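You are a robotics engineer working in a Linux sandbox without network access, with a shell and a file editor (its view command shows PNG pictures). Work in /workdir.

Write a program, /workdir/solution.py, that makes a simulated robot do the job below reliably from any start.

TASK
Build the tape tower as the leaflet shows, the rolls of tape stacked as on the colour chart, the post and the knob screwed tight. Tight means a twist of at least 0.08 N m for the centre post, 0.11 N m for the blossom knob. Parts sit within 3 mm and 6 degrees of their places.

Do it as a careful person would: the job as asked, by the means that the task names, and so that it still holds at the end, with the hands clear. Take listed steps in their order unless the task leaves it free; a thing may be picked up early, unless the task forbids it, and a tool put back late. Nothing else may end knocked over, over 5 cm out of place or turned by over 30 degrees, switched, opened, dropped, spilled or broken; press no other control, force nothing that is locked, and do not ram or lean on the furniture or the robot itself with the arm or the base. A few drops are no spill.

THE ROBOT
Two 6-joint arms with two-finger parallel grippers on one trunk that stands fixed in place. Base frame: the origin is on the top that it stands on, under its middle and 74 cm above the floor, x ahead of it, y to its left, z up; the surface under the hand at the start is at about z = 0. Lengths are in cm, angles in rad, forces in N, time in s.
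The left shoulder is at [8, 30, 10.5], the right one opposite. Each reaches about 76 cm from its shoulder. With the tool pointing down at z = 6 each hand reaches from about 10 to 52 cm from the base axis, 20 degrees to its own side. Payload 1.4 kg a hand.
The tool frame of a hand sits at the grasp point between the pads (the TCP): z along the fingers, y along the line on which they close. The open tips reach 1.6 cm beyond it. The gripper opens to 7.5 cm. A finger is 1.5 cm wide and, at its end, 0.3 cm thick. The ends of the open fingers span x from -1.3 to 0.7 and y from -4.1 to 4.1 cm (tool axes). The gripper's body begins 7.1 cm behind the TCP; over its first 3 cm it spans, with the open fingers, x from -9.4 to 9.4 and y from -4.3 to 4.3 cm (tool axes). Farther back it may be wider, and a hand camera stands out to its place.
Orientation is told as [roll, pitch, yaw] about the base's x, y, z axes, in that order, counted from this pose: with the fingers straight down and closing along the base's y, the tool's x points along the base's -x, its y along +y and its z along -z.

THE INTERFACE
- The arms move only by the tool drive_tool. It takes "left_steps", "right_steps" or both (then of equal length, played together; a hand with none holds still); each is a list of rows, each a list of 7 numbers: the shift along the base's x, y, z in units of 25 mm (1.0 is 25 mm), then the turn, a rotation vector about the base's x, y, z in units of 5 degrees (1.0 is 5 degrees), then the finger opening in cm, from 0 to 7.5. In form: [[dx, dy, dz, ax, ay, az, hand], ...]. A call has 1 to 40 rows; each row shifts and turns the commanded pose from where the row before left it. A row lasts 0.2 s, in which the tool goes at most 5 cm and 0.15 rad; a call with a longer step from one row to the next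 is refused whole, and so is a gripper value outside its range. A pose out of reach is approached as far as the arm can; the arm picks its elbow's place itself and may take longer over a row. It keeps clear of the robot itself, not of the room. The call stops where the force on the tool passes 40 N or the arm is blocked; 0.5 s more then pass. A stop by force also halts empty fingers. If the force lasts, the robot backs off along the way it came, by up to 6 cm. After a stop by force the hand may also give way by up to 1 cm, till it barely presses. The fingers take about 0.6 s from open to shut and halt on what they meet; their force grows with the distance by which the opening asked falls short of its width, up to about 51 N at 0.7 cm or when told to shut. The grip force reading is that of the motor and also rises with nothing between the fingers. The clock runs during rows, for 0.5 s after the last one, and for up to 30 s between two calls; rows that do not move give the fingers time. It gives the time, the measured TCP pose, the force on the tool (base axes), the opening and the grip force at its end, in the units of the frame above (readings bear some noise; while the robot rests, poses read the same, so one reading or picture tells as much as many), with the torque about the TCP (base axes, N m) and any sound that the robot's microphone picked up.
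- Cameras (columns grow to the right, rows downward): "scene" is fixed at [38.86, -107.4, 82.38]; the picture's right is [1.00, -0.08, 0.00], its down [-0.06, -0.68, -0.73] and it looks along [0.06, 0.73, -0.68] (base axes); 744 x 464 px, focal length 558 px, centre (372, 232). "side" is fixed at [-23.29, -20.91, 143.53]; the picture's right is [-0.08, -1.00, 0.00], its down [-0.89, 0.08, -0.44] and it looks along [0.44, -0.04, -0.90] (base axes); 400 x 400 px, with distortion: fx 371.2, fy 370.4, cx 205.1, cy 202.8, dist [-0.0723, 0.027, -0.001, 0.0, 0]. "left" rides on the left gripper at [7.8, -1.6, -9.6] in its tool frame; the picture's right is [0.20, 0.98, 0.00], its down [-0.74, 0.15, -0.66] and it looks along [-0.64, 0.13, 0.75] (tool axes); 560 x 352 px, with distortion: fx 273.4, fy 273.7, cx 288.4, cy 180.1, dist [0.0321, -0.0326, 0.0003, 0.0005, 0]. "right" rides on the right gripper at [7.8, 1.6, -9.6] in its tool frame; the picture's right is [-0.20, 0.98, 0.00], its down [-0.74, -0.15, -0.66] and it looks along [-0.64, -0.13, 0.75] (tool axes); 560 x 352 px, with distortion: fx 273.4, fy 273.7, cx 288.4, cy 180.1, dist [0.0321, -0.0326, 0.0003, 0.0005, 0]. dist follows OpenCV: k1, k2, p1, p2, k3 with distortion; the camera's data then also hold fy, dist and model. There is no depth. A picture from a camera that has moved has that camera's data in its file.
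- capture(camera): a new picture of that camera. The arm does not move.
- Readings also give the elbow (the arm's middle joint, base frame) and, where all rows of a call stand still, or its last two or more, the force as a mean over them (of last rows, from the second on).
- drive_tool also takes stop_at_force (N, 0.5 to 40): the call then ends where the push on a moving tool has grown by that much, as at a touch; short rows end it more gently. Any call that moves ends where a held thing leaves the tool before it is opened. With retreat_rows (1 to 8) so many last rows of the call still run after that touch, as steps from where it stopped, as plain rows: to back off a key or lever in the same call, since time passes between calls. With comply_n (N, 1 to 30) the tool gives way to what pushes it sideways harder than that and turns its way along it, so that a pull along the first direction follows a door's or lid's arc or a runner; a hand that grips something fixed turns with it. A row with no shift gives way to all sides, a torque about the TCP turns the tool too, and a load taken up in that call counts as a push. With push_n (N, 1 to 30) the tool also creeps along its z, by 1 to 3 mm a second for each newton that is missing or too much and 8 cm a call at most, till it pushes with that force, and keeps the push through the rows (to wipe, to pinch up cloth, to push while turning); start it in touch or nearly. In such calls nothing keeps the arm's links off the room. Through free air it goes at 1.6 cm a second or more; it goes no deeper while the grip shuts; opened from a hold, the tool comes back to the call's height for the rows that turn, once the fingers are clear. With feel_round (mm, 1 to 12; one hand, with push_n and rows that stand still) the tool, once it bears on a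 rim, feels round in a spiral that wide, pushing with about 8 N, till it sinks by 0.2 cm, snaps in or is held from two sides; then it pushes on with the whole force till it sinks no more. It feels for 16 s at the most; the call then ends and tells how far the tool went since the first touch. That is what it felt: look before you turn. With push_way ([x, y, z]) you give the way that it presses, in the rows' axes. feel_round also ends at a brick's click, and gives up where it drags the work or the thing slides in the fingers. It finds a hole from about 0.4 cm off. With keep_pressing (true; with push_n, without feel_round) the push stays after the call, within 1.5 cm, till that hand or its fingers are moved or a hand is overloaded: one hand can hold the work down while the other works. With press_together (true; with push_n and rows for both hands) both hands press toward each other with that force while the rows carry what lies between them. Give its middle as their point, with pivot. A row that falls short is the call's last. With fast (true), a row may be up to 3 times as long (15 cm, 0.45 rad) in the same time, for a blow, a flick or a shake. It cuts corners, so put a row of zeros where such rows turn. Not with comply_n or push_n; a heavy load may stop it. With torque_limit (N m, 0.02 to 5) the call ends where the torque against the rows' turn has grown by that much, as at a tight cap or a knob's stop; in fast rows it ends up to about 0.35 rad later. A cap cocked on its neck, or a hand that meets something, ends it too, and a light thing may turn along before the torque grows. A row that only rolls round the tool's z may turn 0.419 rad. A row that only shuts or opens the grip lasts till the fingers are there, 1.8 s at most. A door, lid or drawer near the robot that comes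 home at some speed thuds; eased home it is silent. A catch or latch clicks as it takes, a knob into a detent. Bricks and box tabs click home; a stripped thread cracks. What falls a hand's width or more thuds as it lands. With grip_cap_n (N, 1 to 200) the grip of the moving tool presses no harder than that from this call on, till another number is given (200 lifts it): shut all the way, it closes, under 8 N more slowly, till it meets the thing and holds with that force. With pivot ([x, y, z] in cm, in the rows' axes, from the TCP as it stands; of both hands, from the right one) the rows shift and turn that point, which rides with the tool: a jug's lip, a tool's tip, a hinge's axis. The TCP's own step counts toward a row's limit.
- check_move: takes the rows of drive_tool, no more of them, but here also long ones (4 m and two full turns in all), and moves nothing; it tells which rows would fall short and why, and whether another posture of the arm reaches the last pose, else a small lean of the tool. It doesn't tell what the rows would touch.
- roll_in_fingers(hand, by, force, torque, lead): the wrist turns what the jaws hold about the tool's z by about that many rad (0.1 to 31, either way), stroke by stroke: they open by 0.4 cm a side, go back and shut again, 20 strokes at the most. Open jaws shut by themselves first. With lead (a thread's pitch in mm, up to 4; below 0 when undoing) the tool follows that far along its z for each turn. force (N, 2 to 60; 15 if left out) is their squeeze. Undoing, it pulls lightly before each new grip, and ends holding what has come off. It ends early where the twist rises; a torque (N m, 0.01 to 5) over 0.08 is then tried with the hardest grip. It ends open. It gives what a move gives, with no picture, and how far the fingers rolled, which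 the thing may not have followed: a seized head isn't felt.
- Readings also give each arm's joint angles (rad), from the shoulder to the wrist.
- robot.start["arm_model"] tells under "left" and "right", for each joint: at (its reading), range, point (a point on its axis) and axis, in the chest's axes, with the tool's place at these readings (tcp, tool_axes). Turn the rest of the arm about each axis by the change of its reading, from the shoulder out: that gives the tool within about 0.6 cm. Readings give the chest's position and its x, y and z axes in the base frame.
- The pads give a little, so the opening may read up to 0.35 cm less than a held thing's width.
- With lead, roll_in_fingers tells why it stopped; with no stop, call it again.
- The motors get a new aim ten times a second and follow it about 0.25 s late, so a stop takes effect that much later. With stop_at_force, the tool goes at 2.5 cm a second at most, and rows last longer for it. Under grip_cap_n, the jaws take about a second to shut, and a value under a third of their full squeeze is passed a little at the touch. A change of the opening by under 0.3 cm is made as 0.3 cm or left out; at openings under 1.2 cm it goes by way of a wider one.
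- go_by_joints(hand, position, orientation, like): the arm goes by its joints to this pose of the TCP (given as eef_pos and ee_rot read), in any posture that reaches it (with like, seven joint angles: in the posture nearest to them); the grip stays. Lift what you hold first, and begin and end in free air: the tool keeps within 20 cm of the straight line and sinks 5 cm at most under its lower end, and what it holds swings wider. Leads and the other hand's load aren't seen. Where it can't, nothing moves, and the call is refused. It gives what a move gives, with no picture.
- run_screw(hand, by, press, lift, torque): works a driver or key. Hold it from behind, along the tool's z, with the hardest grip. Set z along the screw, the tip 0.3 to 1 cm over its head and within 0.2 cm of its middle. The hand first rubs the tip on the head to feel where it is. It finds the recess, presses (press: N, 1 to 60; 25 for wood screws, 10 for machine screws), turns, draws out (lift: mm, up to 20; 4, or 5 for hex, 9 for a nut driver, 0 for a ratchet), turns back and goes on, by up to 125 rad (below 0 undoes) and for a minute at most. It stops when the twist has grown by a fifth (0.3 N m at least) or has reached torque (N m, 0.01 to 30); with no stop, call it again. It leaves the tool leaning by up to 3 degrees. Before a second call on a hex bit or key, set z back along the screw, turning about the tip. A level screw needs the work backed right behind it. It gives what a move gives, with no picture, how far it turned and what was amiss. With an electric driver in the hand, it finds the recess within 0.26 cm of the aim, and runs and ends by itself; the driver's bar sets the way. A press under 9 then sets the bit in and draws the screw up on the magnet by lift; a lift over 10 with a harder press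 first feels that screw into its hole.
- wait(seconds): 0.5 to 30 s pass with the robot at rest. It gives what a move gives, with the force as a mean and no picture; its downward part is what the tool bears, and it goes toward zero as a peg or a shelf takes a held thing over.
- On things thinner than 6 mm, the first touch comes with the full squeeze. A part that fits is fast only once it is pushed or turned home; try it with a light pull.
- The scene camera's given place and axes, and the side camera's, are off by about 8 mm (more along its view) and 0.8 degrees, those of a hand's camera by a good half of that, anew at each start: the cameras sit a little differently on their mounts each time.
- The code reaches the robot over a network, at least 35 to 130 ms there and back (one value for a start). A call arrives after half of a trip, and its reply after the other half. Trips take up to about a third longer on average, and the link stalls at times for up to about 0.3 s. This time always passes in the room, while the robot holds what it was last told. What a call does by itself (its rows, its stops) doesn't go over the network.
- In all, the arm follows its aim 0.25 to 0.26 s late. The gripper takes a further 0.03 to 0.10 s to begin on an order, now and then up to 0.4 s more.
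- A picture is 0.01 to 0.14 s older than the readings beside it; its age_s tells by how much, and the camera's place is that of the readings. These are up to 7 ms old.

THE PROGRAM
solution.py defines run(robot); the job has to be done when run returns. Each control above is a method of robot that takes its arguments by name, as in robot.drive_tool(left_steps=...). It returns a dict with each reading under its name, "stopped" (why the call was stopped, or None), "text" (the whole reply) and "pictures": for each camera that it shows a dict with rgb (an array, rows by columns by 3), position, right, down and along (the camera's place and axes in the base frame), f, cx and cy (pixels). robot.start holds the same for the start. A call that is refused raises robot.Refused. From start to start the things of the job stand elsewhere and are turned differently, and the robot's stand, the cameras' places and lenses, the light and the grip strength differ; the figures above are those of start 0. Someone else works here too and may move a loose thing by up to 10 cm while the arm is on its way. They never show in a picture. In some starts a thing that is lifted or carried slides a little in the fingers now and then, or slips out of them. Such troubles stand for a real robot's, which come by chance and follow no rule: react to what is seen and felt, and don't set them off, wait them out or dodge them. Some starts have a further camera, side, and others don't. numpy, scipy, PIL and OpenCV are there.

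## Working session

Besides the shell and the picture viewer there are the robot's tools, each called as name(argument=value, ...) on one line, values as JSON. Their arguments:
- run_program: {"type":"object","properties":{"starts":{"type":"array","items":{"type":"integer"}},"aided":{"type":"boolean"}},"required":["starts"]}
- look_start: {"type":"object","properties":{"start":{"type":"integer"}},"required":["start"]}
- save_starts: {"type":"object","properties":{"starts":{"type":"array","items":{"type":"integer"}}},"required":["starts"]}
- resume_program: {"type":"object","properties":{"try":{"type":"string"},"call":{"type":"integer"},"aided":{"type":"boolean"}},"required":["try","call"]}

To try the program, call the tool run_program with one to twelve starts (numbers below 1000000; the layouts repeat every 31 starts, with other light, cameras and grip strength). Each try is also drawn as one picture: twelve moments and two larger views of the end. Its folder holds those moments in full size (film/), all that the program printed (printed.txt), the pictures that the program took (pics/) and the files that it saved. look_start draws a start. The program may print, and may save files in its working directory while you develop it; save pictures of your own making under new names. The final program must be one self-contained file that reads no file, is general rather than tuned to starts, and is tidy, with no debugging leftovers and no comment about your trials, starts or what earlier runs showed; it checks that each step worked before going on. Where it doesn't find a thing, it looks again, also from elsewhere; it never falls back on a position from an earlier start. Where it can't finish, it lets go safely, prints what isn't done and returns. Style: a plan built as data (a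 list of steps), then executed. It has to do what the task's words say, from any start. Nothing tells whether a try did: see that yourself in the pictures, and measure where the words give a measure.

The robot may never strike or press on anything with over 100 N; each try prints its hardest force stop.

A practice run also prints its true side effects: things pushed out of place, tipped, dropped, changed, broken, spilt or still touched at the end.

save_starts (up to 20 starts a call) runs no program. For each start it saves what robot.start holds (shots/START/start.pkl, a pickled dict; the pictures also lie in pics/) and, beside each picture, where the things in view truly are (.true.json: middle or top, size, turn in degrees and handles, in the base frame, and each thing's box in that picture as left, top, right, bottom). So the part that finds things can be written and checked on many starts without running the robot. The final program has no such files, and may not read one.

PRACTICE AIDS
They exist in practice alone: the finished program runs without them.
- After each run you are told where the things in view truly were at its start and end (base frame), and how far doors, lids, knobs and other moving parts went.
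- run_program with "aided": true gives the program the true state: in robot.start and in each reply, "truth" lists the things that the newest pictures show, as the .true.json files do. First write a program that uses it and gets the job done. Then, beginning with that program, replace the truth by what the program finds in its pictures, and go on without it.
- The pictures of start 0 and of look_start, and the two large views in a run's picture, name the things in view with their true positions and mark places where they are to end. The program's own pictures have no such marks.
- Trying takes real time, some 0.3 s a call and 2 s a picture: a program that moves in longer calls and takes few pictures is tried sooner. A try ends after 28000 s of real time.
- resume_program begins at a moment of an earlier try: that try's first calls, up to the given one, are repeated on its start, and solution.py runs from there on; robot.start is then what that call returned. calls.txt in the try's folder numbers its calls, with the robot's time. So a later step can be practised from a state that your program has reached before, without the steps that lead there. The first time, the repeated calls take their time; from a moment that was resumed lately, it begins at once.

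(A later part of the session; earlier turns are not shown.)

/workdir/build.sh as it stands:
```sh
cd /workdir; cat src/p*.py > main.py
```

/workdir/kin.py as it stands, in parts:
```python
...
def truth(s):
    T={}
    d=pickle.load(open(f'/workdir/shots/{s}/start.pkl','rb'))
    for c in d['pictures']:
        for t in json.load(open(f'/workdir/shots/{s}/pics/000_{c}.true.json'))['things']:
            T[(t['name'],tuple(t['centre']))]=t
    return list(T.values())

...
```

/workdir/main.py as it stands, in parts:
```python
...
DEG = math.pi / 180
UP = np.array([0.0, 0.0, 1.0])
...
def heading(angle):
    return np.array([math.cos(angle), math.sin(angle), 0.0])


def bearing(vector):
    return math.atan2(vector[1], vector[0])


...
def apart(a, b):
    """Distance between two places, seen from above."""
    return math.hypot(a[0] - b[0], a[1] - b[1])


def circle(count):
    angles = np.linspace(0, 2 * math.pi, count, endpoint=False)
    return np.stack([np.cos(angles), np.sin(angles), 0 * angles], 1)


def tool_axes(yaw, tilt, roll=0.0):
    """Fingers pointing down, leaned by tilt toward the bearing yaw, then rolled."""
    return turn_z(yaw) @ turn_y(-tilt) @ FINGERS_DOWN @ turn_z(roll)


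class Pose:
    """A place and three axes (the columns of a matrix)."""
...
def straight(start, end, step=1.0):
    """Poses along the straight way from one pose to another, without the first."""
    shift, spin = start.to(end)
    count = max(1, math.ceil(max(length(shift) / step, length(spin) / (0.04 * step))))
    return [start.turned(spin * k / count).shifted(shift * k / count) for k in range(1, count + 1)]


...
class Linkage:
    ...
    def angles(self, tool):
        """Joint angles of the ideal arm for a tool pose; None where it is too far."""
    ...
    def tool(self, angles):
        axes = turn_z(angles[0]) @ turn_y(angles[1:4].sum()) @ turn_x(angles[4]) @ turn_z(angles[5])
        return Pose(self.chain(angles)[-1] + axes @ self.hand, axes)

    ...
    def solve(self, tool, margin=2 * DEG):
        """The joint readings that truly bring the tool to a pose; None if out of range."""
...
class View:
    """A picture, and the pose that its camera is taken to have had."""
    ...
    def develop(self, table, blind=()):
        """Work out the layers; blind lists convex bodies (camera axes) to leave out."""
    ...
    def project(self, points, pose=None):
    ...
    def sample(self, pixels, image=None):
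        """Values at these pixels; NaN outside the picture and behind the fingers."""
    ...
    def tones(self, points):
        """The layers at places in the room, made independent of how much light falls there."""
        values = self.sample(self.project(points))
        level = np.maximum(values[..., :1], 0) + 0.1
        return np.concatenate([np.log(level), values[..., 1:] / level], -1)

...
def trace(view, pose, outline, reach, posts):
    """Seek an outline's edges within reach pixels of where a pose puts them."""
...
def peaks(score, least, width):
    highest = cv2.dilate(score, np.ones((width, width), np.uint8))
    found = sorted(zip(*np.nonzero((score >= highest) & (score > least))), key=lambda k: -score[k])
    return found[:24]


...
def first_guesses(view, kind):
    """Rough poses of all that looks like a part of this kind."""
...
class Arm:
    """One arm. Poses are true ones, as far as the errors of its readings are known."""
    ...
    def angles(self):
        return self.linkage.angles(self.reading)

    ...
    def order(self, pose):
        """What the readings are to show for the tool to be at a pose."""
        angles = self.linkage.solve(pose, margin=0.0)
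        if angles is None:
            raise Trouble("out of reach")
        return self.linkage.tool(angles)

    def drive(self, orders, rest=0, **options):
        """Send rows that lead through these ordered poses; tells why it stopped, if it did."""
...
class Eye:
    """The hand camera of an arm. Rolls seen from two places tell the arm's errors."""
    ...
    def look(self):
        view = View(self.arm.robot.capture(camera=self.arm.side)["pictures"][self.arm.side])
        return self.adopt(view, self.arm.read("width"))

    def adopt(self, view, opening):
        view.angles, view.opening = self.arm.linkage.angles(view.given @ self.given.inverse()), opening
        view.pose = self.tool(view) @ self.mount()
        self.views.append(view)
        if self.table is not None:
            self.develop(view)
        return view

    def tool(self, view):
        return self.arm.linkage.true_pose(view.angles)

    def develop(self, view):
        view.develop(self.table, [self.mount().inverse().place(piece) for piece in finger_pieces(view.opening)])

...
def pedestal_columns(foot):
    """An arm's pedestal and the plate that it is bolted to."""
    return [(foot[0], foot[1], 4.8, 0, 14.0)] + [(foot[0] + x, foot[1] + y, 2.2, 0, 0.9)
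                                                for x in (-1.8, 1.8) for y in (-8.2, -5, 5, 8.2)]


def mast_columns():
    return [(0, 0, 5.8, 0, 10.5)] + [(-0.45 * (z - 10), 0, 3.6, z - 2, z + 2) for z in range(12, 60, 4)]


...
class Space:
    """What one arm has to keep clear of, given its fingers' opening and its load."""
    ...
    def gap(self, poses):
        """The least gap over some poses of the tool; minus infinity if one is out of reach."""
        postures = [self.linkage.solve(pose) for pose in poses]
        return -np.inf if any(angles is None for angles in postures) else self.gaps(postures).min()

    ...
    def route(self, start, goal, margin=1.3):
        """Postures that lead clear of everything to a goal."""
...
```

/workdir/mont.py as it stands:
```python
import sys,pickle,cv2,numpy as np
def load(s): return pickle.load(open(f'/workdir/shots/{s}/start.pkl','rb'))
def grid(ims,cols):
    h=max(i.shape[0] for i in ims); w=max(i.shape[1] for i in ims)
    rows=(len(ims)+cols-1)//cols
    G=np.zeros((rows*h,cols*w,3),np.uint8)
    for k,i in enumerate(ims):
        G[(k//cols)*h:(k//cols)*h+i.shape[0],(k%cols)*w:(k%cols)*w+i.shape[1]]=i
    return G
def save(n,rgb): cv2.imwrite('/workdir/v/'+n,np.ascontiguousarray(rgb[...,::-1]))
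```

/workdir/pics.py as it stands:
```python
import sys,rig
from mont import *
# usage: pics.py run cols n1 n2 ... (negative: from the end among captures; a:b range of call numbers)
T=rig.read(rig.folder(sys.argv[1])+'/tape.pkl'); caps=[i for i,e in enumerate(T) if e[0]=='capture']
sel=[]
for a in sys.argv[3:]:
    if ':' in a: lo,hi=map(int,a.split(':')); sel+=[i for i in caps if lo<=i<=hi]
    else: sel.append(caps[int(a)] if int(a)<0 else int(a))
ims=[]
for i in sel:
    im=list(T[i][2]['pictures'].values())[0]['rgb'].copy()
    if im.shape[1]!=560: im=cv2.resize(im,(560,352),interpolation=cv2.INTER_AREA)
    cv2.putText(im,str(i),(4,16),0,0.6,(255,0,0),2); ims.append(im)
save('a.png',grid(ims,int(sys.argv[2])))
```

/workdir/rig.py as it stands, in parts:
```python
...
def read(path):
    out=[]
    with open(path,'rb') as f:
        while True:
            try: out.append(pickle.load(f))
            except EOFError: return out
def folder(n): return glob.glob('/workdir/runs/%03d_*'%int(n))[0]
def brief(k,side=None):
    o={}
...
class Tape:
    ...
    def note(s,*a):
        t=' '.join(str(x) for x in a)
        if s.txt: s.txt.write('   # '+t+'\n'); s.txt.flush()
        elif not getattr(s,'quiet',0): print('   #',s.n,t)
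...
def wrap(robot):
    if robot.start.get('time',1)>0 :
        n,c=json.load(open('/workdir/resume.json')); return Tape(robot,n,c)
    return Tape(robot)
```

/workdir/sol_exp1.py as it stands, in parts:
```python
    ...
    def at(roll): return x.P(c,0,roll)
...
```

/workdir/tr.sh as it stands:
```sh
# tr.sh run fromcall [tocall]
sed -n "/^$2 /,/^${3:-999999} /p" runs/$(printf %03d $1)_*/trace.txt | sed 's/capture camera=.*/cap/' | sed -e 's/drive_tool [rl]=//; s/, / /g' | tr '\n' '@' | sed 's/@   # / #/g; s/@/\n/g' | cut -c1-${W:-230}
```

```bash
cd /workdir && cat > t5.py <<'E'
from main import *
from mont import load
from kin import truth
import time
np.set_printoptions(precision=2,suppress=True,linewidth=200)
def bare(view,points):
    t=view.tones(points); ok=np.isfinite(t[...,0])
    return ((np.abs(t[...,1])<0.09)&(np.abs(t[...,2])<0.04)&(t[...,0]>-0.8)&(t[...,0]<0.4)).sum()/max(ok.sum(),len(points)/2)
def side_of(d):
    v=View(d['pictures']['scene'])
    x,y=np.meshgrid(np.arange(10,50,1.),np.arange(-45,45,1.)); P=np.stack([x,y,0*x],-1).reshape(-1,3)
    c=v.sample(v.project(P),v.rgb); c=c[np.isfinite(c[:,0])]; tab=np.median(c,0); v.develop(tab)
    G=[g for g in first_guesses(v,'roll') if bare(v,g.at+np.r_[circle(24)*3.4,circle(24)*4.2])>0.6]
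    return np.array([g.at for g in G])
if __name__=='__main__':
  for s in range(40):
    G=side_of(load(s)); T=np.array([t['centre'] for t in truth(s) if 'roll' in t['name']])
    good=sum(min(apart(g,t) for t in T)<5 for g in G)
    print(s,len(G),good,'%.0f %.0f / %.0f'%(np.median(G[:,1]),G[:,1].mean(),T[:,1].mean()),end=' | ')
E
sed -i 's/return found\[:24\]/return found[:40]/' src/p2_vision.py; sh build.sh; python3 t5.py
```

```text
0 15 12 -16 -19 / -18 | 1 18 11 -21 -17 / -25 | 2 15 13 -31 -24 / -28 | 3 13 9 26 25 / 25 | 4 14 12 23 20 / 24 | 5 17 14 22 24 / 28 | 6 19 12 13 16 / 17 | 7 17 15 25 22 / 17 | 8 26 17 27 26 / 17 | 9 15 10 16 14 / 25 | 10 13 10 -17 -18 / -23 | 11 15 10 -14 -16 / -24 | 12 14 10 -24 -17 / -24 | 13 19 16 -31 -30 / -26 | 14 22 17 -30 -23 / -21 | 15 16 12 -30 -29 / -34 | 16 15 12 -27 -26 / -20 | 17 13 9 27 31 / 33 | 18 15 10 34 27 / 29 | 19 19 14 -28 -32 / -34 | 20 20 14 -11 -10 / -25 | 21 15 11 5 7 / 17 | 22 19 16 -22 -16 / -19 | 23 13 10 13 12 / 16 | 24 18 13 17 12 / 13 | 25 16 8 -6 -5 / -20 | 26 15 11 30 21 / 20 | 27 17 15 25 25 / 26 | 28 5 4 -20 -21 / -26 | 29 20 16 -16 -19 / -22 | 30 18 10 -9 -8 / -20 | 31 16 15 -11 -19 / -18 | 32 20 18 -28 -26 / -25 | 33 21 13 -20 -25 / -28 | 34 17 13 28 29 / 25 | 35 15 12 27 22 / 24 | 36 10 10 22 26 / 28 | 37 12 11 15 17 / 17 | 38 19 13 19 7 / 17 | 39 16 11 11 13 / 17 | 
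```

```bash
cd /workdir && cat > xa.py <<'E'
import sys; sys.path.insert(0,'/workdir')
from main import *
import rig,time
from t5 import side_of
np.set_printoptions(precision=2,suppress=True,linewidth=200)
TOUR=[(70,19,15,0,60),(65,20,17,5,0),(35,24,14,0,105),(32,22,17,5,0),(10,25,20,15,0),(0,26,14,15,55),(-10,26,14,15,-55),(-32,22,17,5,0),(-35,24,14,0,-105),(-65,22,17,5,0),(-70,22,15,0,-55)]
def travel(arm,space,goal):
    arm.aim=arm.reading
    return arm.drive([arm.linkage.tool(q) for q in space.route(arm.angles,goal)])
def run(robot):
    r=rig.wrap(robot); t0=time.time()
    side='left' if np.median(side_of(r.start)[:,1])>0 else 'right'; other='left' if side=='right' else 'right'
    arm,idle=Arm(r,side),Arm(r,other); eye=Eye(arm); s=1 if side=='right' else -1
    for a in (idle,arm):
        K=a.linkage; p=a.pose; az=bearing(p.at-K.foot)
        up=Pose(np.r_[p.at[:2],max(p.at[2],16)],tool_axes(az,8*DEG))
        rest=Pose(K.foot+20*heading(az)+UP*(21 if a is idle else 17),tool_axes(az,(15 if a is idle else 5)*DEG))
        a.drive(straight(a.aim,a.order(up),2.5)+straight(a.order(up),a.order(rest),2.5))
    eye.adopt(View(r.start['pictures'][side]),7.5)
    cols=mast_columns()+pedestal_columns(idle.linkage.foot)
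    space=Space(eye,cols,[],floor=10.3); K=arm.linkage
    tour=TOUR if s*arm.angles[0]>-20*DEG else TOUR[::-1]
    for az,rr,z,tilt,dy in tour:
        p=Pose(K.foot+rr*heading(s*az*DEG)+UP*z,tool_axes(s*(az+dy)*DEG,tilt*DEG))
        g=space.gap([p]); r.note('gap',az,dy,g)
        if g<1: continue
        travel(arm,space,K.solve(p)); eye.look()
    r.note('real',t0,time.time())
E
cat > solution.py <<'E'
import sys; sys.path.insert(0,'/workdir')
from xa import run
E
python3 -c "
from xa import *
from mont import load
class R: pass
for s_,side in ((0,'right'),(3,'left')):
  r=R(); r.start=load(s_); arm=Arm(r,side); eye=Eye(arm); K=arm.linkage; s=1 if side=='right' else -1
  space=Space(eye,mast_columns(),[],floor=10.3); q=arm.angles
  for az,rr,z,tilt,dy in TOUR:
    p=Pose(K.foot+rr*heading(s*az*DEG)+UP*z,tool_axes(s*(az+dy)*DEG,tilt*DEG)); t=time.time(); g=space.gap([p])
    if g>1: w=space.route(q,K.solve(p)); q=w[-1]; print(az,dy,round(g,1),len(w),q/DEG,round(time.time()-t,2))
    else: print(az,dy,g)
"
```

```text
70 60 3.1 22 [ 80.19 -12.09  95.94  96.15  -0.   -49.81] 0.03
65 0 5.1 12 [64.99 -9.74 88.79 95.95 -0.   -0.01] 0.03
35 105 2.1 13 [ 45.55  -8.55  95.34  93.21  -0.   -94.45] 0.03
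32 0 5.1 19 [31.99 -5.47 85.12 95.35 -0.   -0.01] 0.03
10 0 8.1 5 [ 9.99 -6.55 78.98 92.57 -0.   -0.01] 0.02
0 55 2.1 9 [ -0.09  -5.02  91.13  85.17 -12.25 -54.15] 0.03
-10 -55 2.1 21 [-9.92 -5.04 91.15 85.16 12.25 54.14] 0.03
-32 0 5.1 7 [-32.01  -5.47  85.12  95.35  -0.    -0.01] 0.02
-35 -105 2.1 19 [-45.55  -8.58  95.36  93.21  -0.    94.45] 0.03
-65 0 5.1 13 [-65.01  -5.47  85.12  95.35  -0.    -0.01] 0.02
-70 -55 3.2 11 [-78.38  -5.08  90.03  95.05  -0.    46.62] 0.02
70 60 3.2 22 [-80.2  -12.1   95.94  96.15  -0.    49.8 ] 0.03
65 0 5.1 12 [-65.    -9.75  88.8   95.95  -0.    -0.  ] 0.03
35 105 2.1 13 [-45.54  -8.56  95.35  93.21  -0.    94.46] 0.03
32 0 5.1 19 [-32.    -5.47  85.12  95.35  -0.    -0.  ] 0.03
10 0 8.1 5 [-10.    -6.55  78.98  92.56  -0.    -0.  ] 0.02
0 55 2.1 9 [ 0.09 -5.03 91.15 85.16 12.25 54.16] 0.02
-10 -55 2.1 21 [  9.91  -5.03  91.15  85.16 -12.25 -54.16] 0.03
-32 0 5.1 7 [32.   -5.47 85.12 95.35 -0.   -0.  ] 0.02
-35 -105 2.2 19 [ 45.54  -8.56  95.35  93.21  -0.   -94.46] 0.03
-65 0 5.1 13 [65.   -5.47 85.12 95.35 -0.   -0.  ] 0.02
-70 -55 3.1 11 [ 78.37  -5.07  90.02  95.05  -0.   -46.63] 0.02
```

run_program(starts=[0,1,2,3,4,5,6,7,8,9,10,11])

```text
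start 0: the program ran to its end; ended at 43 s after 24 calls; force stops 0; side effects: none; picture: runs/020_start0/film.png
truly, at the start (base frame, cm): wooden spindle middle [33.7, -1.7, 3.8], turned 128.0 degrees; wooden spindle middle [26.1, -18.8, 3.8], turned 13.0 degrees; wooden spindle middle [36.5, -9.5, 3.8], turned -79.0 degrees; red tape roll middle [16.6, 1.2, 0.8], turned -29.0 degrees; orange tape roll middle [47.9, -41.3, 0.8], turned 20.0 degrees; yellow tape roll middle [26.6, 18.9, 0.8], turned -113.0 degrees; white tape roll middle [24.3, -24.9, 0.8], turned -140.0 degrees; blue tape roll middle [65.6, -28.3, 0.8], turned 90.0 degrees; teal tape roll middle [26.2, 4.7, 0.8], turned -7.0 degrees; green tape roll middle [59.4, -16.7, 0.8], turned -130.0 degrees; grey tape roll middle [12.7, -5.6, 0.8], turned -140.0 degrees; black tape roll middle [25.3, -6.2, 0.8], turned 47.0 degrees; brown tape roll middle [41.1, -58.7, 0.8], turned -61.0 degrees; purple tape roll middle [47.3, -3.6, 0.8], turned 106.0 degrees; pink tape roll middle [43.3, -49.6, 0.8], turned 124.0 degrees; pink top plate middle [72.7, -39.1, 1.0], turned 45.0 degrees
truly, at the end (base frame, cm): wooden spindle middle [33.7, -1.7, 3.8], turned 128.0 degrees; wooden spindle middle [26.1, -18.8, 3.8], turned 13.0 degrees; wooden spindle middle [36.5, -9.5, 3.8], turned -79.0 degrees; red tape roll middle [16.6, 1.2, 0.8], turned -29.0 degrees; orange tape roll middle [47.9, -41.3, 0.8], turned 20.0 degrees; yellow tape roll middle [26.6, 18.9, 0.8], turned -113.0 degrees; white tape roll middle [24.3, -24.9, 0.8], turned -140.0 degrees; blue tape roll middle [65.6, -28.3, 0.8], turned 90.0 degrees; teal tape roll middle [26.2, 4.7, 0.8], turned -7.0 degrees;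 green tape roll middle [59.4, -16.7, 0.8], turned -130.0 degrees; grey tape roll middle [12.7, -5.6, 0.8], turned -140.0 degrees; black tape roll middle [25.3, -6.2, 0.8], turned 47.0 degrees; brown tape roll middle [41.1, -58.7, 0.8], turned -61.0 degrees; purple tape roll middle [47.3, -3.6, 0.8], turned 106.0 degrees; pink tape roll middle [43.3, -49.6, 0.8], turned 124.0 degrees; pink top plate middle [72.7, -39.1, 1.0], turned 45.0 degrees

start 1: the program ran to its end; ended at 41 s after 24 calls; force stops 0; side effects: none; picture: runs/020_start1/film.png
truly, at the start (base frame, cm): wooden spindle middle [23.3, -9.1, 3.8], turned -161.0 degrees; wooden spindle middle [57.2, -22.8, 3.8], turned -164.0 degrees; wooden spindle middle [36.8, -6.8, 3.8], turned 153.0 degrees; red tape roll middle [30.7, -12.6, 0.8], turned 144.0 degrees; orange tape roll middle [62.5, -50.6, 0.8], turned -92.0 degrees; yellow tape roll middle [5.0, -12.8, 0.8], turned 45.0 degrees; white tape roll middle [37.7, -37.6, 0.8], turned 78.0 degrees; blue tape roll middle [48.6, -34.9, 0.8], turned -114.0 degrees; teal tape roll middle [20.6, -18.0, 0.8], turned -176.0 degrees; green tape roll middle [64.5, -38.7, 0.8], turned -161.0 degrees; grey tape roll middle [28.2, -25.9, 0.8], turned -15.0 degrees; black tape roll middle [19.5, 9.1, 0.8], turned 23.0 degrees; brown tape roll middle [51.8, -47.4, 0.8], turned 179.0 degrees; purple tape roll middle [28.2, -4.1, 0.8], turned 135.0 degrees; pink tape roll middle [53.6, -29.5, 0.8], turned 95.0 degrees; pink top plate middle [71.1, -30.1, 1.0], turned 145.0 degrees
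truly, at the end (base frame, cm): wooden spindle middle [23.3, -9.1, 3.8], turned -161.0 degrees; wooden spindle middle [57.2, -22.8, 3.8], turned -164.0 degrees; wooden spindle middle [36.8, -6.8, 3.8], turned 153.0 degrees; red tape roll middle [30.7, -12.6, 0.8], turned 144.0 degrees; orange tape roll middle [62.5, -50.6, 0.8], turned -92.0 degrees; yellow tape roll middle [5.0, -12.8, 0.8], turned 45.0 degrees; white tape roll middle [37.7, -37.6, 0.8], turned 78.0 degrees; blue tape roll middle [48.6, -34.9, 0.8], turned -114.0 degrees; teal tape roll middle [20.6, -18.0, 0.8], turned -176.0 degrees; green tape roll middle [64.5, -38.7, 0.8], turned -161.0 degrees; grey tape roll middle [28.2, -25.9, 0.8], turned -15.0 degrees; black tape roll middle [19.5, 9.1, 0.8], turned 23.0 degrees; brown tape roll middle [51.8, -47.4, 0.8], turned 179.0 degrees; purple tape roll middle [28.2, -4.1, 0.8], turned 135.0 degrees; pink tape roll middle [53.6, -29.5, 0.8], turned 95.0 degrees; pink top plate middle [71.1, -30.1, 1.0], turned 145.0 degrees

start 2: the program ran to its end; ended at 42 s after 24 calls; force stops 0; side effects: none; picture: runs/020_start2/film.png
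truly, at the start (base frame, cm): wooden spindle middle [57.1, -29.5, 3.8], turned -4.0 degrees; wooden spindle middle [10.2, 3.5, 3.8], turned -129.0 degrees; wooden spindle middle [35.2, -4.8, 3.8], turned 6.0 degrees; red tape roll middle [45.2, -6.0, 0.8], turned -167.0 degrees; orange tape roll middle [32.5, -33.9, 0.8], turned -125.0 degrees; yellow tape roll middle [25.5, -30.5, 0.8], turned 18.0 degrees; white tape roll middle [53.5, -48.2, 0.8], turned 28.0 degrees; blue tape roll middle [42.2, -45.6, 0.8], turned 18.0 degrees; teal tape roll middle [21.2, 4.1, 0.8], turned -4.0 degrees; green tape roll middle [43.9, -54.5, 0.8], turned -101.0 degrees; grey tape roll middle [33.9, 3.1, 0.8], turned 154.0 degrees; black tape roll middle [9.8, -16.0, 0.8], turned 80.0 degrees; brown tape roll middle [52.8, -38.5, 0.8], turned -155.0 degrees; purple tape roll middle [51.4, -13.8, 0.8], turned 164.0 degrees; pink tape roll middle [68.6, -54.2, 0.8], turned -135.0 degrees; pink top plate middle [71.6, -26.1, 1.0], turned -76.0 degrees
truly, at the end (base frame, cm): wooden spindle middle [57.1, -29.5, 3.8], turned -4.0 degrees; wooden spindle middle [10.2, 3.5, 3.8], turned -129.0 degrees; wooden spindle middle [35.2, -4.8, 3.8], turned 6.0 degrees; red tape roll middle [45.2, -6.0, 0.8], turned -167.0 degrees; orange tape roll middle [32.5, -33.9, 0.8], turned -125.0 degrees; yellow tape roll middle [25.5, -30.5, 0.8], turned 18.0 degrees; white tape roll middle [53.5, -48.2, 0.8], turned 28.0 degrees; blue tape roll middle [42.2, -45.6, 0.8], turned 18.0 degrees; teal tape roll middle [21.2, 4.1, 0.8], turned -4.0 degrees; green tape roll middle [43.9, -54.5, 0.8], turned -101.0 degrees; grey tape roll middle [33.9, 3.1, 0.8], turned 154.0 degrees; black tape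 roll middle [9.8, -16.0, 0.8], turned 80.0 degrees; brown tape roll middle [52.8, -38.5, 0.8], turned -155.0 degrees; purple tape roll middle [51.4, -13.8, 0.8], turned 164.0 degrees; pink tape roll middle [68.6, -54.2, 0.8], turned -135.0 degrees; pink top plate middle [71.6, -26.1, 1.0], turned -76.0 degrees

start 3: the program ran to its end; ended at 43 s after 24 calls; force stops 0; side effects: none; picture: runs/020_start3/film.png
truly, at the start (base frame, cm): wooden spindle middle [50.7, 5.0, 3.8], turned 97.0 degrees; wooden spindle middle [38.8, 27.8, 3.8], turned 16.0 degrees; wooden spindle middle [60.8, 20.0, 3.8], turned 127.0 degrees; red tape roll middle [48.4, 17.5, 0.8], turned -127.0 degrees; orange tape roll middle [25.7, 2.3, 0.8], turned -169.0 degrees; yellow tape roll middle [50.3, 53.4, 0.8], turned -66.0 degrees; white tape roll middle [24.6, 26.7, 0.8], turned 72.0 degrees; blue tape roll middle [0.5, 18.4, 0.8], turned -14.0 degrees; teal tape roll middle [36.3, 47.6, 0.8], turned 53.0 degrees; green tape roll middle [17.1, 24.1, 0.8], turned -78.0 degrees; grey tape roll middle [45.4, 23.9, 0.8], turned -114.0 degrees; black tape roll middle [63.3, 29.7, 0.8], turned -39.0 degrees; brown tape roll middle [6.2, 8.9, 0.8], turned -3.0 degrees; purple tape roll middle [31.7, 39.2, 0.8], turned 149.0 degrees; pink tape roll middle [14.9, 3.8, 0.8], turned -169.0 degrees; pink top plate middle [25.6, -13.8, 1.0], turned 55.0 degrees
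truly, at the end (base frame, cm): wooden spindle middle [50.7, 5.0, 3.8], turned 97.0 degrees; wooden spindle middle [38.8, 27.8, 3.8], turned 16.0 degrees; wooden spindle middle [60.8, 20.0, 3.8], turned 127.0 degrees; red tape roll middle [48.4, 17.5, 0.8], turned -127.0 degrees; orange tape roll middle [25.7, 2.3, 0.8], turned -169.0 degrees; yellow tape roll middle [50.3, 53.4, 0.8], turned -66.0 degrees; white tape roll middle [24.6, 26.7, 0.8], turned 72.0 degrees; blue tape roll middle [0.5, 18.4, 0.8], turned -14.0 degrees; teal tape roll middle [36.3, 47.6, 0.8], turned 53.0 degrees; green tape roll middle [17.1, 24.1, 0.8], turned -78.0 degrees; grey tape roll middle [45.4, 23.9, 0.8], turned -114.0 degrees; black tape roll middle [63.3, 29.7, 0.8], turned -39.0 degrees; brown tape roll middle [6.2, 8.9, 0.8], turned -3.0 degrees; purple tape roll middle [31.7, 39.2, 0.8], turned 149.0 degrees; pink tape roll middle [14.9, 3.8, 0.8], turned -169.0 degrees; pink top plate middle [25.6, -13.8, 1.0], turned 55.0 degrees

start 4: the program ran to its end; ended at 42 s after 24 calls; force stops 0; side effects: none; picture: runs/020_start4/film.png
truly, at the start (base frame, cm): wooden spindle middle [44.1, 4.6, 3.8], turned -134.0 degrees; wooden spindle middle [55.1, 33.2, 3.8], turned -61.0 degrees; wooden spindle middle [57.0, 45.7, 3.8], turned 137.0 degrees; red tape roll middle [28.4, 40.0, 0.8], turned 116.0 degrees; orange tape roll middle [26.2, 15.2, 0.8], turned -51.0 degrees; yellow tape roll middle [64.2, 34.6, 0.8], turned 171.0 degrees; white tape roll middle [22.6, 27.1, 0.8], turned -98.0 degrees; blue tape roll middle [19.4, -10.8, 0.8], turned -98.0 degrees; teal tape roll middle [37.2, 44.5, 0.8], turned 37.0 degrees; green tape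 roll middle [3.7, 9.9, 0.8], turned -120.0 degrees; grey tape roll middle [60.8, 27.6, 0.8], turned 83.0 degrees; black tape roll middle [42.7, 53.7, 0.8], turned 98.0 degrees; brown tape roll middle [14.0, 20.6, 0.8], turned -123.0 degrees; purple tape roll middle [59.0, 17.8, 0.8], turned -134.0 degrees; pink tape roll middle [18.4, 10.2, 0.8], turned 148.0 degrees; pink top plate middle [33.8, -1.6, 1.0], turned -142.0 degrees
truly, at the end (base frame, cm): wooden spindle middle [44.1, 4.6, 3.8], turned -134.0 degrees; wooden spindle middle [55.1, 33.2, 3.8], turned -61.0 degrees; wooden spindle middle [57.0, 45.7, 3.8], turned 137.0 degrees; red tape roll middle [28.4, 40.0, 0.8], turned 116.0 degrees; orange tape roll middle [26.2, 15.2, 0.8], turned -51.0 degrees; yellow tape roll middle [64.2, 34.6, 0.8], turned 171.0 degrees; white tape roll middle [22.6, 27.1, 0.8], turned -98.0 degrees; blue tape roll middle [19.4, -10.8, 0.8], turned -98.0 degrees; teal tape roll middle [37.2, 44.5, 0.8], turned 37.0 degrees; green tape roll middle [3.7, 9.9, 0.8], turned -120.0 degrees; grey tape roll middle [60.8, 27.6, 0.8], turned 83.0 degrees; black tape roll middle [42.7, 53.7, 0.8], turned 98.0 degrees; brown tape roll middle [14.0, 20.6, 0.8], turned -123.0 degrees; purple tape roll middle [59.0, 17.8, 0.8], turned -134.0 degrees; pink tape roll middle [18.4, 10.2, 0.8], turned 148.0 degrees; pink top plate middle [33.8, -1.6, 1.0], turned -142.0 degrees

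start 5: the program ran to its end; ended at 43 s after 24 calls; force stops 0; side effects: none; picture: runs/020_start5/film.png
truly, at the start (base frame, cm): wooden spindle middle [33.3, 48.1, 3.8], turned -61.0 degrees; wooden spindle middle [44.7, 50.8, 3.8], turned -41.0 degrees; red tape roll middle [10.7, 50.7, 0.8], turned -50.0 degrees; orange tape roll middle [22.0, 4.8, 0.8], turned 176.0 degrees; yellow tape roll middle [32.4, 73.9, 0.8], turned -5.0 degrees; white tape roll middle [2.1, 17.7, 0.8], turned 58.0 degrees; blue tape roll middle [23.0, -8.1, 0.8], turned -46.0 degrees; teal tape roll middle [22.7, 59.7, 0.8], turned -174.0 degrees; green tape roll middle [22.6, 12.0, 0.8], turned -59.0 degrees; grey tape roll middle [21.7, 67.2, 0.8], turned 67.0 degrees; black tape roll middle [43.4, 29.9, 0.8], turned 7.0 degrees; brown tape roll middle [35.2, -10.0, 0.8], turned -33.0 degrees; purple tape roll middle [13.9, 21.1, 0.8], turned -131.0 degrees; pink tape roll middle [43.2, 22.7, 0.8], turned -95.0 degrees; pink top plate middle [40.7, 6.4, 1.0], turned 80.0 degrees; centre post middle [43.6, 16.8, 4.9], turned -75.0 degrees
truly, at the end (base frame, cm): wooden spindle middle [33.3, 48.1, 3.8], turned -61.0 degrees; wooden spindle middle [44.7, 50.8, 3.8], turned -41.0 degrees; wooden spindle middle [13.7, 34.6, 3.8], turned -71.0 degrees; red tape roll middle [10.7, 50.7, 0.8], turned -50.0 degrees; orange tape roll middle [22.0, 4.8, 0.8], turned 176.0 degrees; yellow tape roll middle [32.4, 73.9, 0.8], turned -5.0 degrees; white tape roll middle [2.1, 17.7, 0.8], turned 58.0 degrees; blue tape roll middle [23.0, -8.1, 0.8], turned -46.0 degrees; teal tape roll middle [22.7, 59.7, 0.8], turned -174.0 degrees; green tape roll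 middle [22.6, 12.0, 0.8], turned -59.0 degrees; grey tape roll middle [21.7, 67.2, 0.8], turned 67.0 degrees; black tape roll middle [43.4, 29.9, 0.8], turned 7.0 degrees; brown tape roll middle [35.2, -10.0, 0.8], turned -33.0 degrees; purple tape roll middle [13.9, 21.1, 0.8], turned -131.0 degrees; pink tape roll middle [43.2, 22.7, 0.8], turned -95.0 degrees; pink top plate middle [40.7, 6.4, 1.0], turned 80.0 degrees

start 6: the program ran to its end; ended at 42 s after 24 calls; force stops 0; side effects: none; picture: runs/020_start6/film.png
truly, at the start (base frame, cm): wooden spindle middle [30.0, 36.0, 3.8], turned -42.0 degrees; wooden spindle middle [31.6, 5.0, 3.8], turned 60.0 degrees; wooden spindle middle [36.1, 57.9, 3.8], turned -164.0 degrees; red tape roll middle [36.7, 50.0, 0.8], turned -108.0 degrees; orange tape roll middle [17.5, 6.7, 0.8], turned 5.0 degrees; yellow tape roll middle [34.0, 42.9, 0.8], turned -55.0 degrees; white tape roll middle [15.9, 15.0, 0.8], turned -9.0 degrees; blue tape roll middle [6.9, 8.9, 0.8], turned 140.0 degrees; teal tape roll middle [41.9, 20.8, 0.8], turned 54.0 degrees; green tape roll middle [30.0, -8.8, 0.8], turned 85.0 degrees; grey tape roll middle [20.8, 39.1, 0.8], turned 44.0 degrees; black tape roll middle [12.2, 21.8, 0.8], turned 117.0 degrees; brown tape roll middle [36.1, -15.5, 0.8], turned -166.0 degrees; purple tape roll middle [13.0, 41.0, 0.8], turned -74.0 degrees; pink tape roll middle [25.6, -18.0, 0.8], turned 106.0 degrees; pink top plate middle [42.3, 2.2, 1.0], turned -10.0 degrees
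truly, at the end (base frame, cm): wooden spindle middle [30.0, 36.0, 3.8], turned -42.0 degrees; wooden spindle middle [31.6, 5.0, 3.8], turned 60.0 degrees; wooden spindle middle [36.1, 57.9, 3.8], turned -164.0 degrees; red tape roll middle [36.7, 50.0, 0.8], turned -108.0 degrees; orange tape roll middle [17.5, 6.7, 0.8], turned 5.0 degrees; yellow tape roll middle [34.0, 42.9, 0.8], turned -55.0 degrees; white tape roll middle [15.9, 15.0, 0.8], turned -9.0 degrees; blue tape roll middle [6.9, 8.9, 0.8], turned 140.0 degrees; teal tape roll middle [41.9, 20.8, 0.8], turned 54.0 degrees; green tape roll middle [30.0, -8.8, 0.8], turned 85.0 degrees; grey tape roll middle [20.8, 39.1, 0.8], turned 44.0 degrees; black tape roll middle [12.2, 21.8, 0.8], turned 117.0 degrees; brown tape roll middle [36.1, -15.5, 0.8], turned -166.0 degrees; purple tape roll middle [13.0, 41.0, 0.8], turned -74.0 degrees; pink tape roll middle [25.6, -18.0, 0.8], turned 106.0 degrees; pink top plate middle [42.3, 2.2, 1.0], turned -10.0 degrees

start 7: the program ran to its end; ended at 43 s after 24 calls; force stops 0; side effects: none; picture: runs/020_start7/film.png
truly, at the start (base frame, cm): wooden spindle middle [56.0, 22.8, 3.8], turned 52.0 degrees; wooden spindle middle [51.9, 16.5, 3.8], turned -94.0 degrees; wooden spindle middle [49.3, 25.5, 3.8], turned 160.0 degrees; red tape roll middle [43.1, 31.4, 0.8], turned 155.0 degrees; orange tape roll middle [23.4, -12.5, 0.8], turned -46.0 degrees; yellow tape roll middle [57.5, 39.8, 0.8], turned 22.0 degrees; white tape roll middle [3.1, 15.4, 0.8], turned -39.0 degrees; blue tape roll middle [16.7, -20.1, 0.8], turned 134.0 degrees; teal tape roll middle [30.0, 38.9, 0.8], turned 22.0 degrees; green tape roll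 middle [49.9, 7.8, 0.8], turned 68.0 degrees; grey tape roll middle [27.1, 26.0, 0.8], turned -122.0 degrees; black tape roll middle [54.3, 31.4, 0.8], turned 99.0 degrees; brown tape roll middle [17.4, 21.4, 0.8], turned 160.0 degrees; purple tape roll middle [72.9, 25.4, 0.8], turned 75.0 degrees; pink tape roll middle [40.2, -0.4, 0.8], turned 89.0 degrees; pink top plate middle [18.2, -3.6, 1.0], turned 48.0 degrees
truly, at the end (base frame, cm): wooden spindle middle [56.0, 22.8, 3.8], turned 52.0 degrees; wooden spindle middle [51.9, 16.5, 3.8], turned -94.0 degrees; wooden spindle middle [49.3, 25.5, 3.8], turned 160.0 degrees; red tape roll middle [43.1, 31.4, 0.8], turned 155.0 degrees; orange tape roll middle [23.4, -12.5, 0.8], turned -46.0 degrees; yellow tape roll middle [57.5, 39.8, 0.8], turned 22.0 degrees; white tape roll middle [3.1, 15.4, 0.8], turned -39.0 degrees; blue tape roll middle [16.7, -20.1, 0.8], turned 134.0 degrees; teal tape roll middle [30.0, 38.9, 0.8], turned 22.0 degrees; green tape roll middle [49.9, 7.8, 0.8], turned 68.0 degrees; grey tape roll middle [27.1, 26.0, 0.8], turned -122.0 degrees; black tape roll middle [54.3, 31.4, 0.8], turned 99.0 degrees; brown tape roll middle [17.4, 21.4, 0.8], turned 160.0 degrees; purple tape roll middle [72.9, 25.4, 0.8], turned 75.0 degrees; pink tape roll middle [40.2, -0.4, 0.8], turned 89.0 degrees; pink top plate middle [18.2, -3.6, 1.0], turned 48.0 degrees

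start 8: the program ran to its end; ended at 45 s after 24 calls; force stops 0; side effects: tower chart is still touched; picture: runs/020_start8/film.png
truly, at the start (base frame, cm): wooden spindle middle [56.2, 46.8, 3.8], turned 160.0 degrees; wooden spindle middle [51.6, 28.0, 3.8], turned 141.0 degrees; wooden spindle middle [34.6, 31.5, 3.8], turned 93.0 degrees; red tape roll middle [37.0, 49.0, 0.8], turned -94.0 degrees; orange tape roll middle [14.3, 1.0, 0.8], turned -49.0 degrees; yellow tape roll middle [29.0, 26.1, 0.8], turned -52.0 degrees; white tape roll middle [13.9, 11.3, 0.8], turned 83.0 degrees; blue tape roll middle [1.2, 17.7, 0.8], turned 138.0 degrees; teal tape roll middle [17.3, 23.4, 0.8], turned -68.0 degrees; green tape roll middle [33.5, -0.4, 0.8], turned -37.0 degrees; grey tape roll middle [47.5, 34.2, 0.8], turned 158.0 degrees; black tape roll middle [62.6, 32.5, 0.8], turned 74.0 degrees; brown tape roll middle [9.4, -6.9, 0.8], turned -101.0 degrees; purple tape roll middle [41.4, 2.5, 0.8], turned -149.0 degrees; pink tape roll middle [48.2, 19.0, 0.8], turned 137.0 degrees; pink top plate middle [26.7, -10.4, 1.0], turned 45.0 degrees
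truly, at the end (base frame, cm): wooden spindle middle [56.2, 46.8, 3.8], turned 160.0 degrees; wooden spindle middle [51.6, 28.0, 3.8], turned 141.0 degrees; wooden spindle middle [34.6, 31.5, 3.8], turned 93.0 degrees; red tape roll middle [37.0, 49.0, 0.8], turned -94.0 degrees; orange tape roll middle [14.3, 1.0, 0.8], turned -49.0 degrees; yellow tape roll middle [29.0, 26.1, 0.8], turned -52.0 degrees; white tape roll middle [13.9, 11.3, 0.8], turned 83.0 degrees; blue tape roll middle [1.2, 17.7, 0.8], turned 138.0 degrees; teal tape roll middle [17.3, 23.4, 0.8], turned -68.0 degrees; green tape roll middle [33.5, -0.4, 0.8], turned -37.0 degrees; grey tape roll middle [47.5, 34.2, 0.8], turned 158.0 degrees; black tape roll middle [62.6, 32.5, 0.8], turned 74.0 degrees; brown tape roll middle [9.4, -6.9, 0.8], turned -101.0 degrees; purple tape roll middle [41.4, 2.5, 0.8], turned -149.0 degrees; pink tape roll middle [48.2, 19.0, 0.8], turned 137.0 degrees; pink top plate middle [26.7, -10.4, 1.0], turned 45.0 degrees

start 9: the program ran to its end; ended at 43 s after 24 calls; force stops 0; side effects: none; picture: runs/020_start9/film.png
truly, at the start (base frame, cm): wooden spindle middle [37.0, 34.9, 3.8], turned 93.0 degrees; wooden spindle middle [59.3, 14.7, 3.8], turned -105.0 degrees; wooden spindle middle [82.6, 37.1, 3.8], turned -7.0 degrees; red tape roll middle [57.6, 59.0, 0.8], turned -37.0 degrees; orange tape roll middle [19.5, 6.2, 0.8], turned 124.0 degrees; yellow tape roll middle [75.7, 38.4, 0.8], turned -40.0 degrees; white tape roll middle [2.7, 17.4, 0.8], turned 111.0 degrees; blue tape roll middle [48.7, 10.1, 0.8], turned -4.0 degrees; teal tape roll middle [51.6, 34.9, 0.8], turned -48.0 degrees; green tape roll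 middle [14.1, 13.8, 0.8], turned 69.0 degrees; grey tape roll middle [42.0, 45.0, 0.8], turned 64.0 degrees; black tape roll middle [55.0, 26.2, 0.8], turned 41.0 degrees; brown tape roll middle [24.8, 33.6, 0.8], turned -131.0 degrees; purple tape roll middle [24.1, 17.4, 0.8], turned 161.0 degrees; pink tape roll middle [44.6, 2.2, 0.8], turned -145.0 degrees; pink top plate middle [32.1, -2.6, 1.0], turned 48.0 degrees
truly, at the end (base frame, cm): wooden spindle middle [37.0, 34.9, 3.8], turned 93.0 degrees; wooden spindle middle [59.3, 14.7, 3.8], turned -105.0 degrees; wooden spindle middle [82.6, 37.1, 3.8], turned -7.0 degrees; red tape roll middle [57.6, 59.0, 0.8], turned -37.0 degrees; orange tape roll middle [19.5, 6.2, 0.8], turned 124.0 degrees; yellow tape roll middle [75.7, 38.4, 0.8], turned -40.0 degrees; white tape roll middle [2.7, 17.4, 0.8], turned 111.0 degrees; blue tape roll middle [48.7, 10.1, 0.8], turned -4.0 degrees; teal tape roll middle [51.6, 34.9, 0.8], turned -48.0 degrees; green tape roll middle [14.1, 13.8, 0.8], turned 69.0 degrees; grey tape roll middle [42.0, 45.0, 0.8], turned 64.0 degrees; black tape roll middle [55.0, 26.2, 0.8], turned 41.0 degrees; brown tape roll middle [24.8, 33.6, 0.8], turned -131.0 degrees; purple tape roll middle [24.1, 17.4, 0.8], turned 161.0 degrees; pink tape roll middle [44.6, 2.2, 0.8], turned -145.0 degrees; pink top plate middle [32.1, -2.6, 1.0], turned 48.0 degrees

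start 10: the program ran to its end; ended at 42 s after 24 calls; force stops 0; side effects: none; picture: runs/020_start10/film.png
truly, at the start (base frame, cm): wooden spindle middle [23.1, -24.5, 3.8], turned -113.0 degrees; wooden spindle middle [33.8, -2.8, 3.8], turned 114.0 degrees; wooden spindle middle [53.5, -8.5, 3.8], turned 87.0 degrees; red tape roll middle [28.2, -29.6, 0.8], turned 165.0 degrees; orange tape roll middle [41.4, -50.8, 0.8], turned -26.0 degrees; yellow tape roll middle [30.5, 9.7, 0.8], turned -131.0 degrees; white tape roll middle [36.9, -8.0, 0.8], turned 118.0 degrees; blue tape roll middle [58.1, -46.5, 0.8], turned -49.0 degrees; teal tape roll middle [38.4, -42.9, 0.8], turned 68.0 degrees; green tape roll middle [57.5, -20.1, 0.8], turned -52.0 degrees; grey tape roll middle [17.8, 0.7, 0.8], turned 69.0 degrees; black tape roll middle [24.3, -14.5, 0.8], turned -133.0 degrees; brown tape roll middle [44.7, -37.7, 0.8], turned -135.0 degrees; purple tape roll middle [12.8, 8.0, 0.8], turned 9.0 degrees; pink tape roll middle [66.9, -46.9, 0.8], turned 147.0 degrees; pink top plate middle [68.5, -29.3, 1.0], turned 139.0 degrees
truly, at the end (base frame, cm): wooden spindle middle [23.1, -24.5, 3.8], turned -113.0 degrees; wooden spindle middle [33.8, -2.8, 3.8], turned 114.0 degrees; wooden spindle middle [53.5, -8.5, 3.8], turned 87.0 degrees; red tape roll middle [28.2, -29.6, 0.8], turned 165.0 degrees; orange tape roll middle [41.4, -50.8, 0.8], turned -26.0 degrees; yellow tape roll middle [30.5, 9.7, 0.8], turned -131.0 degrees; white tape roll middle [36.9, -8.0, 0.8], turned 118.0 degrees; blue tape roll middle [58.1, -46.5, 0.8], turned -49.0 degrees; teal tape roll middle [38.4, -42.9, 0.8], turned 68.0 degrees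; green tape roll middle [57.5, -20.1, 0.8], turned -52.0 degrees; grey tape roll middle [17.8, 0.7, 0.8], turned 69.0 degrees; black tape roll middle [24.3, -14.5, 0.8], turned -133.0 degrees; brown tape roll middle [44.7, -37.7, 0.8], turned -135.0 degrees; purple tape roll middle [12.8, 8.0, 0.8], turned 9.0 degrees; pink tape roll middle [66.9, -46.9, 0.8], turned 147.0 degrees; pink top plate middle [68.5, -29.3, 1.0], turned 139.0 degrees

start 11: the program ran to its end; ended at 42 s after 24 calls; force stops 0; side effects: none; picture: runs/020_start11/film.png
truly, at the start (base frame, cm): wooden spindle middle [58.1, -21.2, 3.8], turned 8.0 degrees; wooden spindle middle [32.3, -5.7, 3.8], turned -58.0 degrees; wooden spindle middle [31.1, 10.0, 3.8], turned 2.0 degrees; red tape roll middle [12.5, -14.1, 0.8], turned -154.0 degrees; orange tape roll middle [55.4, -42.3, 0.8], turned -113.0 degrees; yellow tape roll middle [29.7, 1.1, 0.8], turned -5.0 degrees; white tape roll middle [32.2, -34.4, 0.8], turned 12.0 degrees; blue tape roll middle [47.4, -36.8, 0.8], turned 127.0 degrees; teal tape roll middle [26.9, -19.1, 0.8], turned 56.0 degrees; green tape roll middle [47.9, -47.3, 0.8], turned -155.0 degrees; grey tape roll middle [43.9, -1.9, 0.8], turned -163.0 degrees; black tape roll middle [20.4, -11.9, 0.8], turned 121.0 degrees; brown tape roll middle [73.3, -39.4, 0.8], turned 52.0 degrees; purple tape roll middle [49.0, -10.7, 0.8], turned 114.0 degrees; pink tape roll middle [24.6, -27.6, 0.8], turned -141.0 degrees; pink top plate middle [66.1, -30.1, 1.0], turned -104.0 degrees
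truly, at the end (base frame, cm): wooden spindle middle [58.1, -21.2, 3.8], turned 8.0 degrees; wooden spindle middle [32.3, -5.7, 3.8], turned -58.0 degrees; wooden spindle middle [31.1, 10.0, 3.8], turned 2.0 degrees; red tape roll middle [12.5, -14.1, 0.8], turned -154.0 degrees; orange tape roll middle [55.4, -42.3, 0.8], turned -113.0 degrees; yellow tape roll middle [29.7, 1.1, 0.8], turned -5.0 degrees; white tape roll middle [32.2, -34.4, 0.8], turned 12.0 degrees; blue tape roll middle [47.4, -36.8, 0.8], turned 127.0 degrees; teal tape roll middle [26.9, -19.1, 0.8], turned 56.0 degrees; green tape roll middle [47.9, -47.3, 0.8], turned -155.0 degrees; grey tape roll middle [43.9, -1.9, 0.8], turned -163.0 degrees; black tape roll middle [20.4, -11.9, 0.8], turned 121.0 degrees; brown tape roll middle [73.3, -39.4, 0.8], turned 52.0 degrees; purple tape roll middle [49.0, -10.7, 0.8], turned 114.0 degrees; pink tape roll middle [24.6, -27.6, 0.8], turned -141.0 degrees; pink top plate middle [66.1, -30.1, 1.0], turned -104.0 degrees
```

```bash
cd /workdir; grep -h real runs/020_*/trace.txt | awk '{printf "%d-%d ", $3%10000,$4%10000}'; echo; grep -h gap runs/020_*/trace.txt | awk '$5<1' | head; head -3 runs/020_start8/trace.txt | cut -c1-400; ls runs/020_start8/film; python3 -c "
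from mont import *
import glob
f=sorted(glob.glob('runs/020_start8/film/*'))
save('a.png',grid([load(8)['pictures']['scene']['rgb'],cv2.resize(cv2.imread(f[-1])[...,::-1],(744,464))],2))"
```

```text
583-608 599-623 583-607 583-607 590-614 601-625 600-623 590-614 591-615 582-607 591-622 601-626 
1 drive_tool r=n10 d[-14.01, -0.02, 3.62] r[0.3, 12.8, 0.2] w7.5 -> t3.1 [26.42, -29.84, 21.01] F[0.4, -1.2, -0.3] T[0.05, 0.0, 0.02] w7.51/0.0
2 drive_tool l=n8 d[-13.71, 0.13, 4.04] r[0.2, -6.5, -0.5] w7.5 -> t5.3 [26.07, 29.86, 17.1] F[2.9, 0.0, 1.9] T[0.02, 0.01, 0.01] w7.51/0.0
   # gap 70 60 3.150000000000002
00_0s.png
01_5s.png
02_5s.png
03_10s.png
04_17s.png
05_23s.png
06_23s.png
07_31s.png
08_38s.png
09_44s.png
10_44s.png
11_45s.png
```

View /workdir/v/a.png

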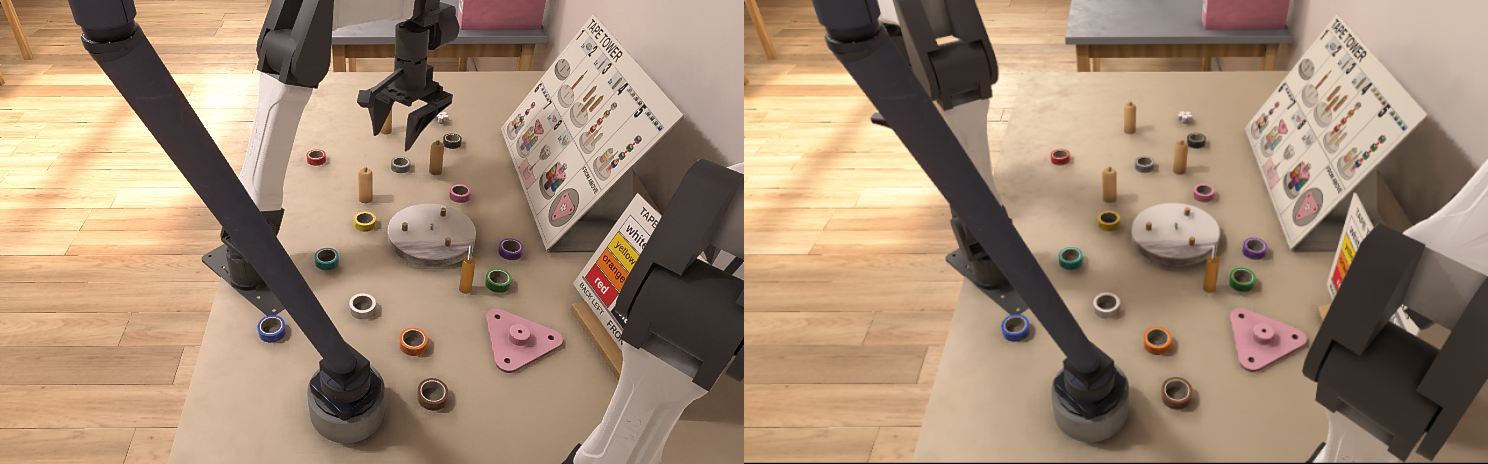

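```bash
cd /workdir
python3 - <<'E'
import re
s=open('rig.py').read()
s=s.replace("def folder(n): return glob.glob('/workdir/runs/%03d_*'%int(n))[0]","def folder(n):\n    a,_,b=str(n).partition('.'); return glob.glob('/workdir/runs/%03d_start%s'%(int(a),b or '*'))[0]")
open('rig.py','w').write(s)
open('tr.sh','w').write('''# tr.sh run[.start] fromcall [tocall]
F=$(python3 -c "import rig;print(rig.folder('$1'))")
sed -n "/^$2 /,/^${3:-999999} /p" $F/trace.txt | sed 's/capture camera=.*/cap/' | sed -e 's/drive_tool [rl]=//; s/, / /g' | tr '\\n' '@' | sed 's/@   # / #/g; s/@/\\n/g' | cut -c1-${W:-230}
''')
E
python3 pics.py 20.5 3 1:30
```

```text
(no output)
```

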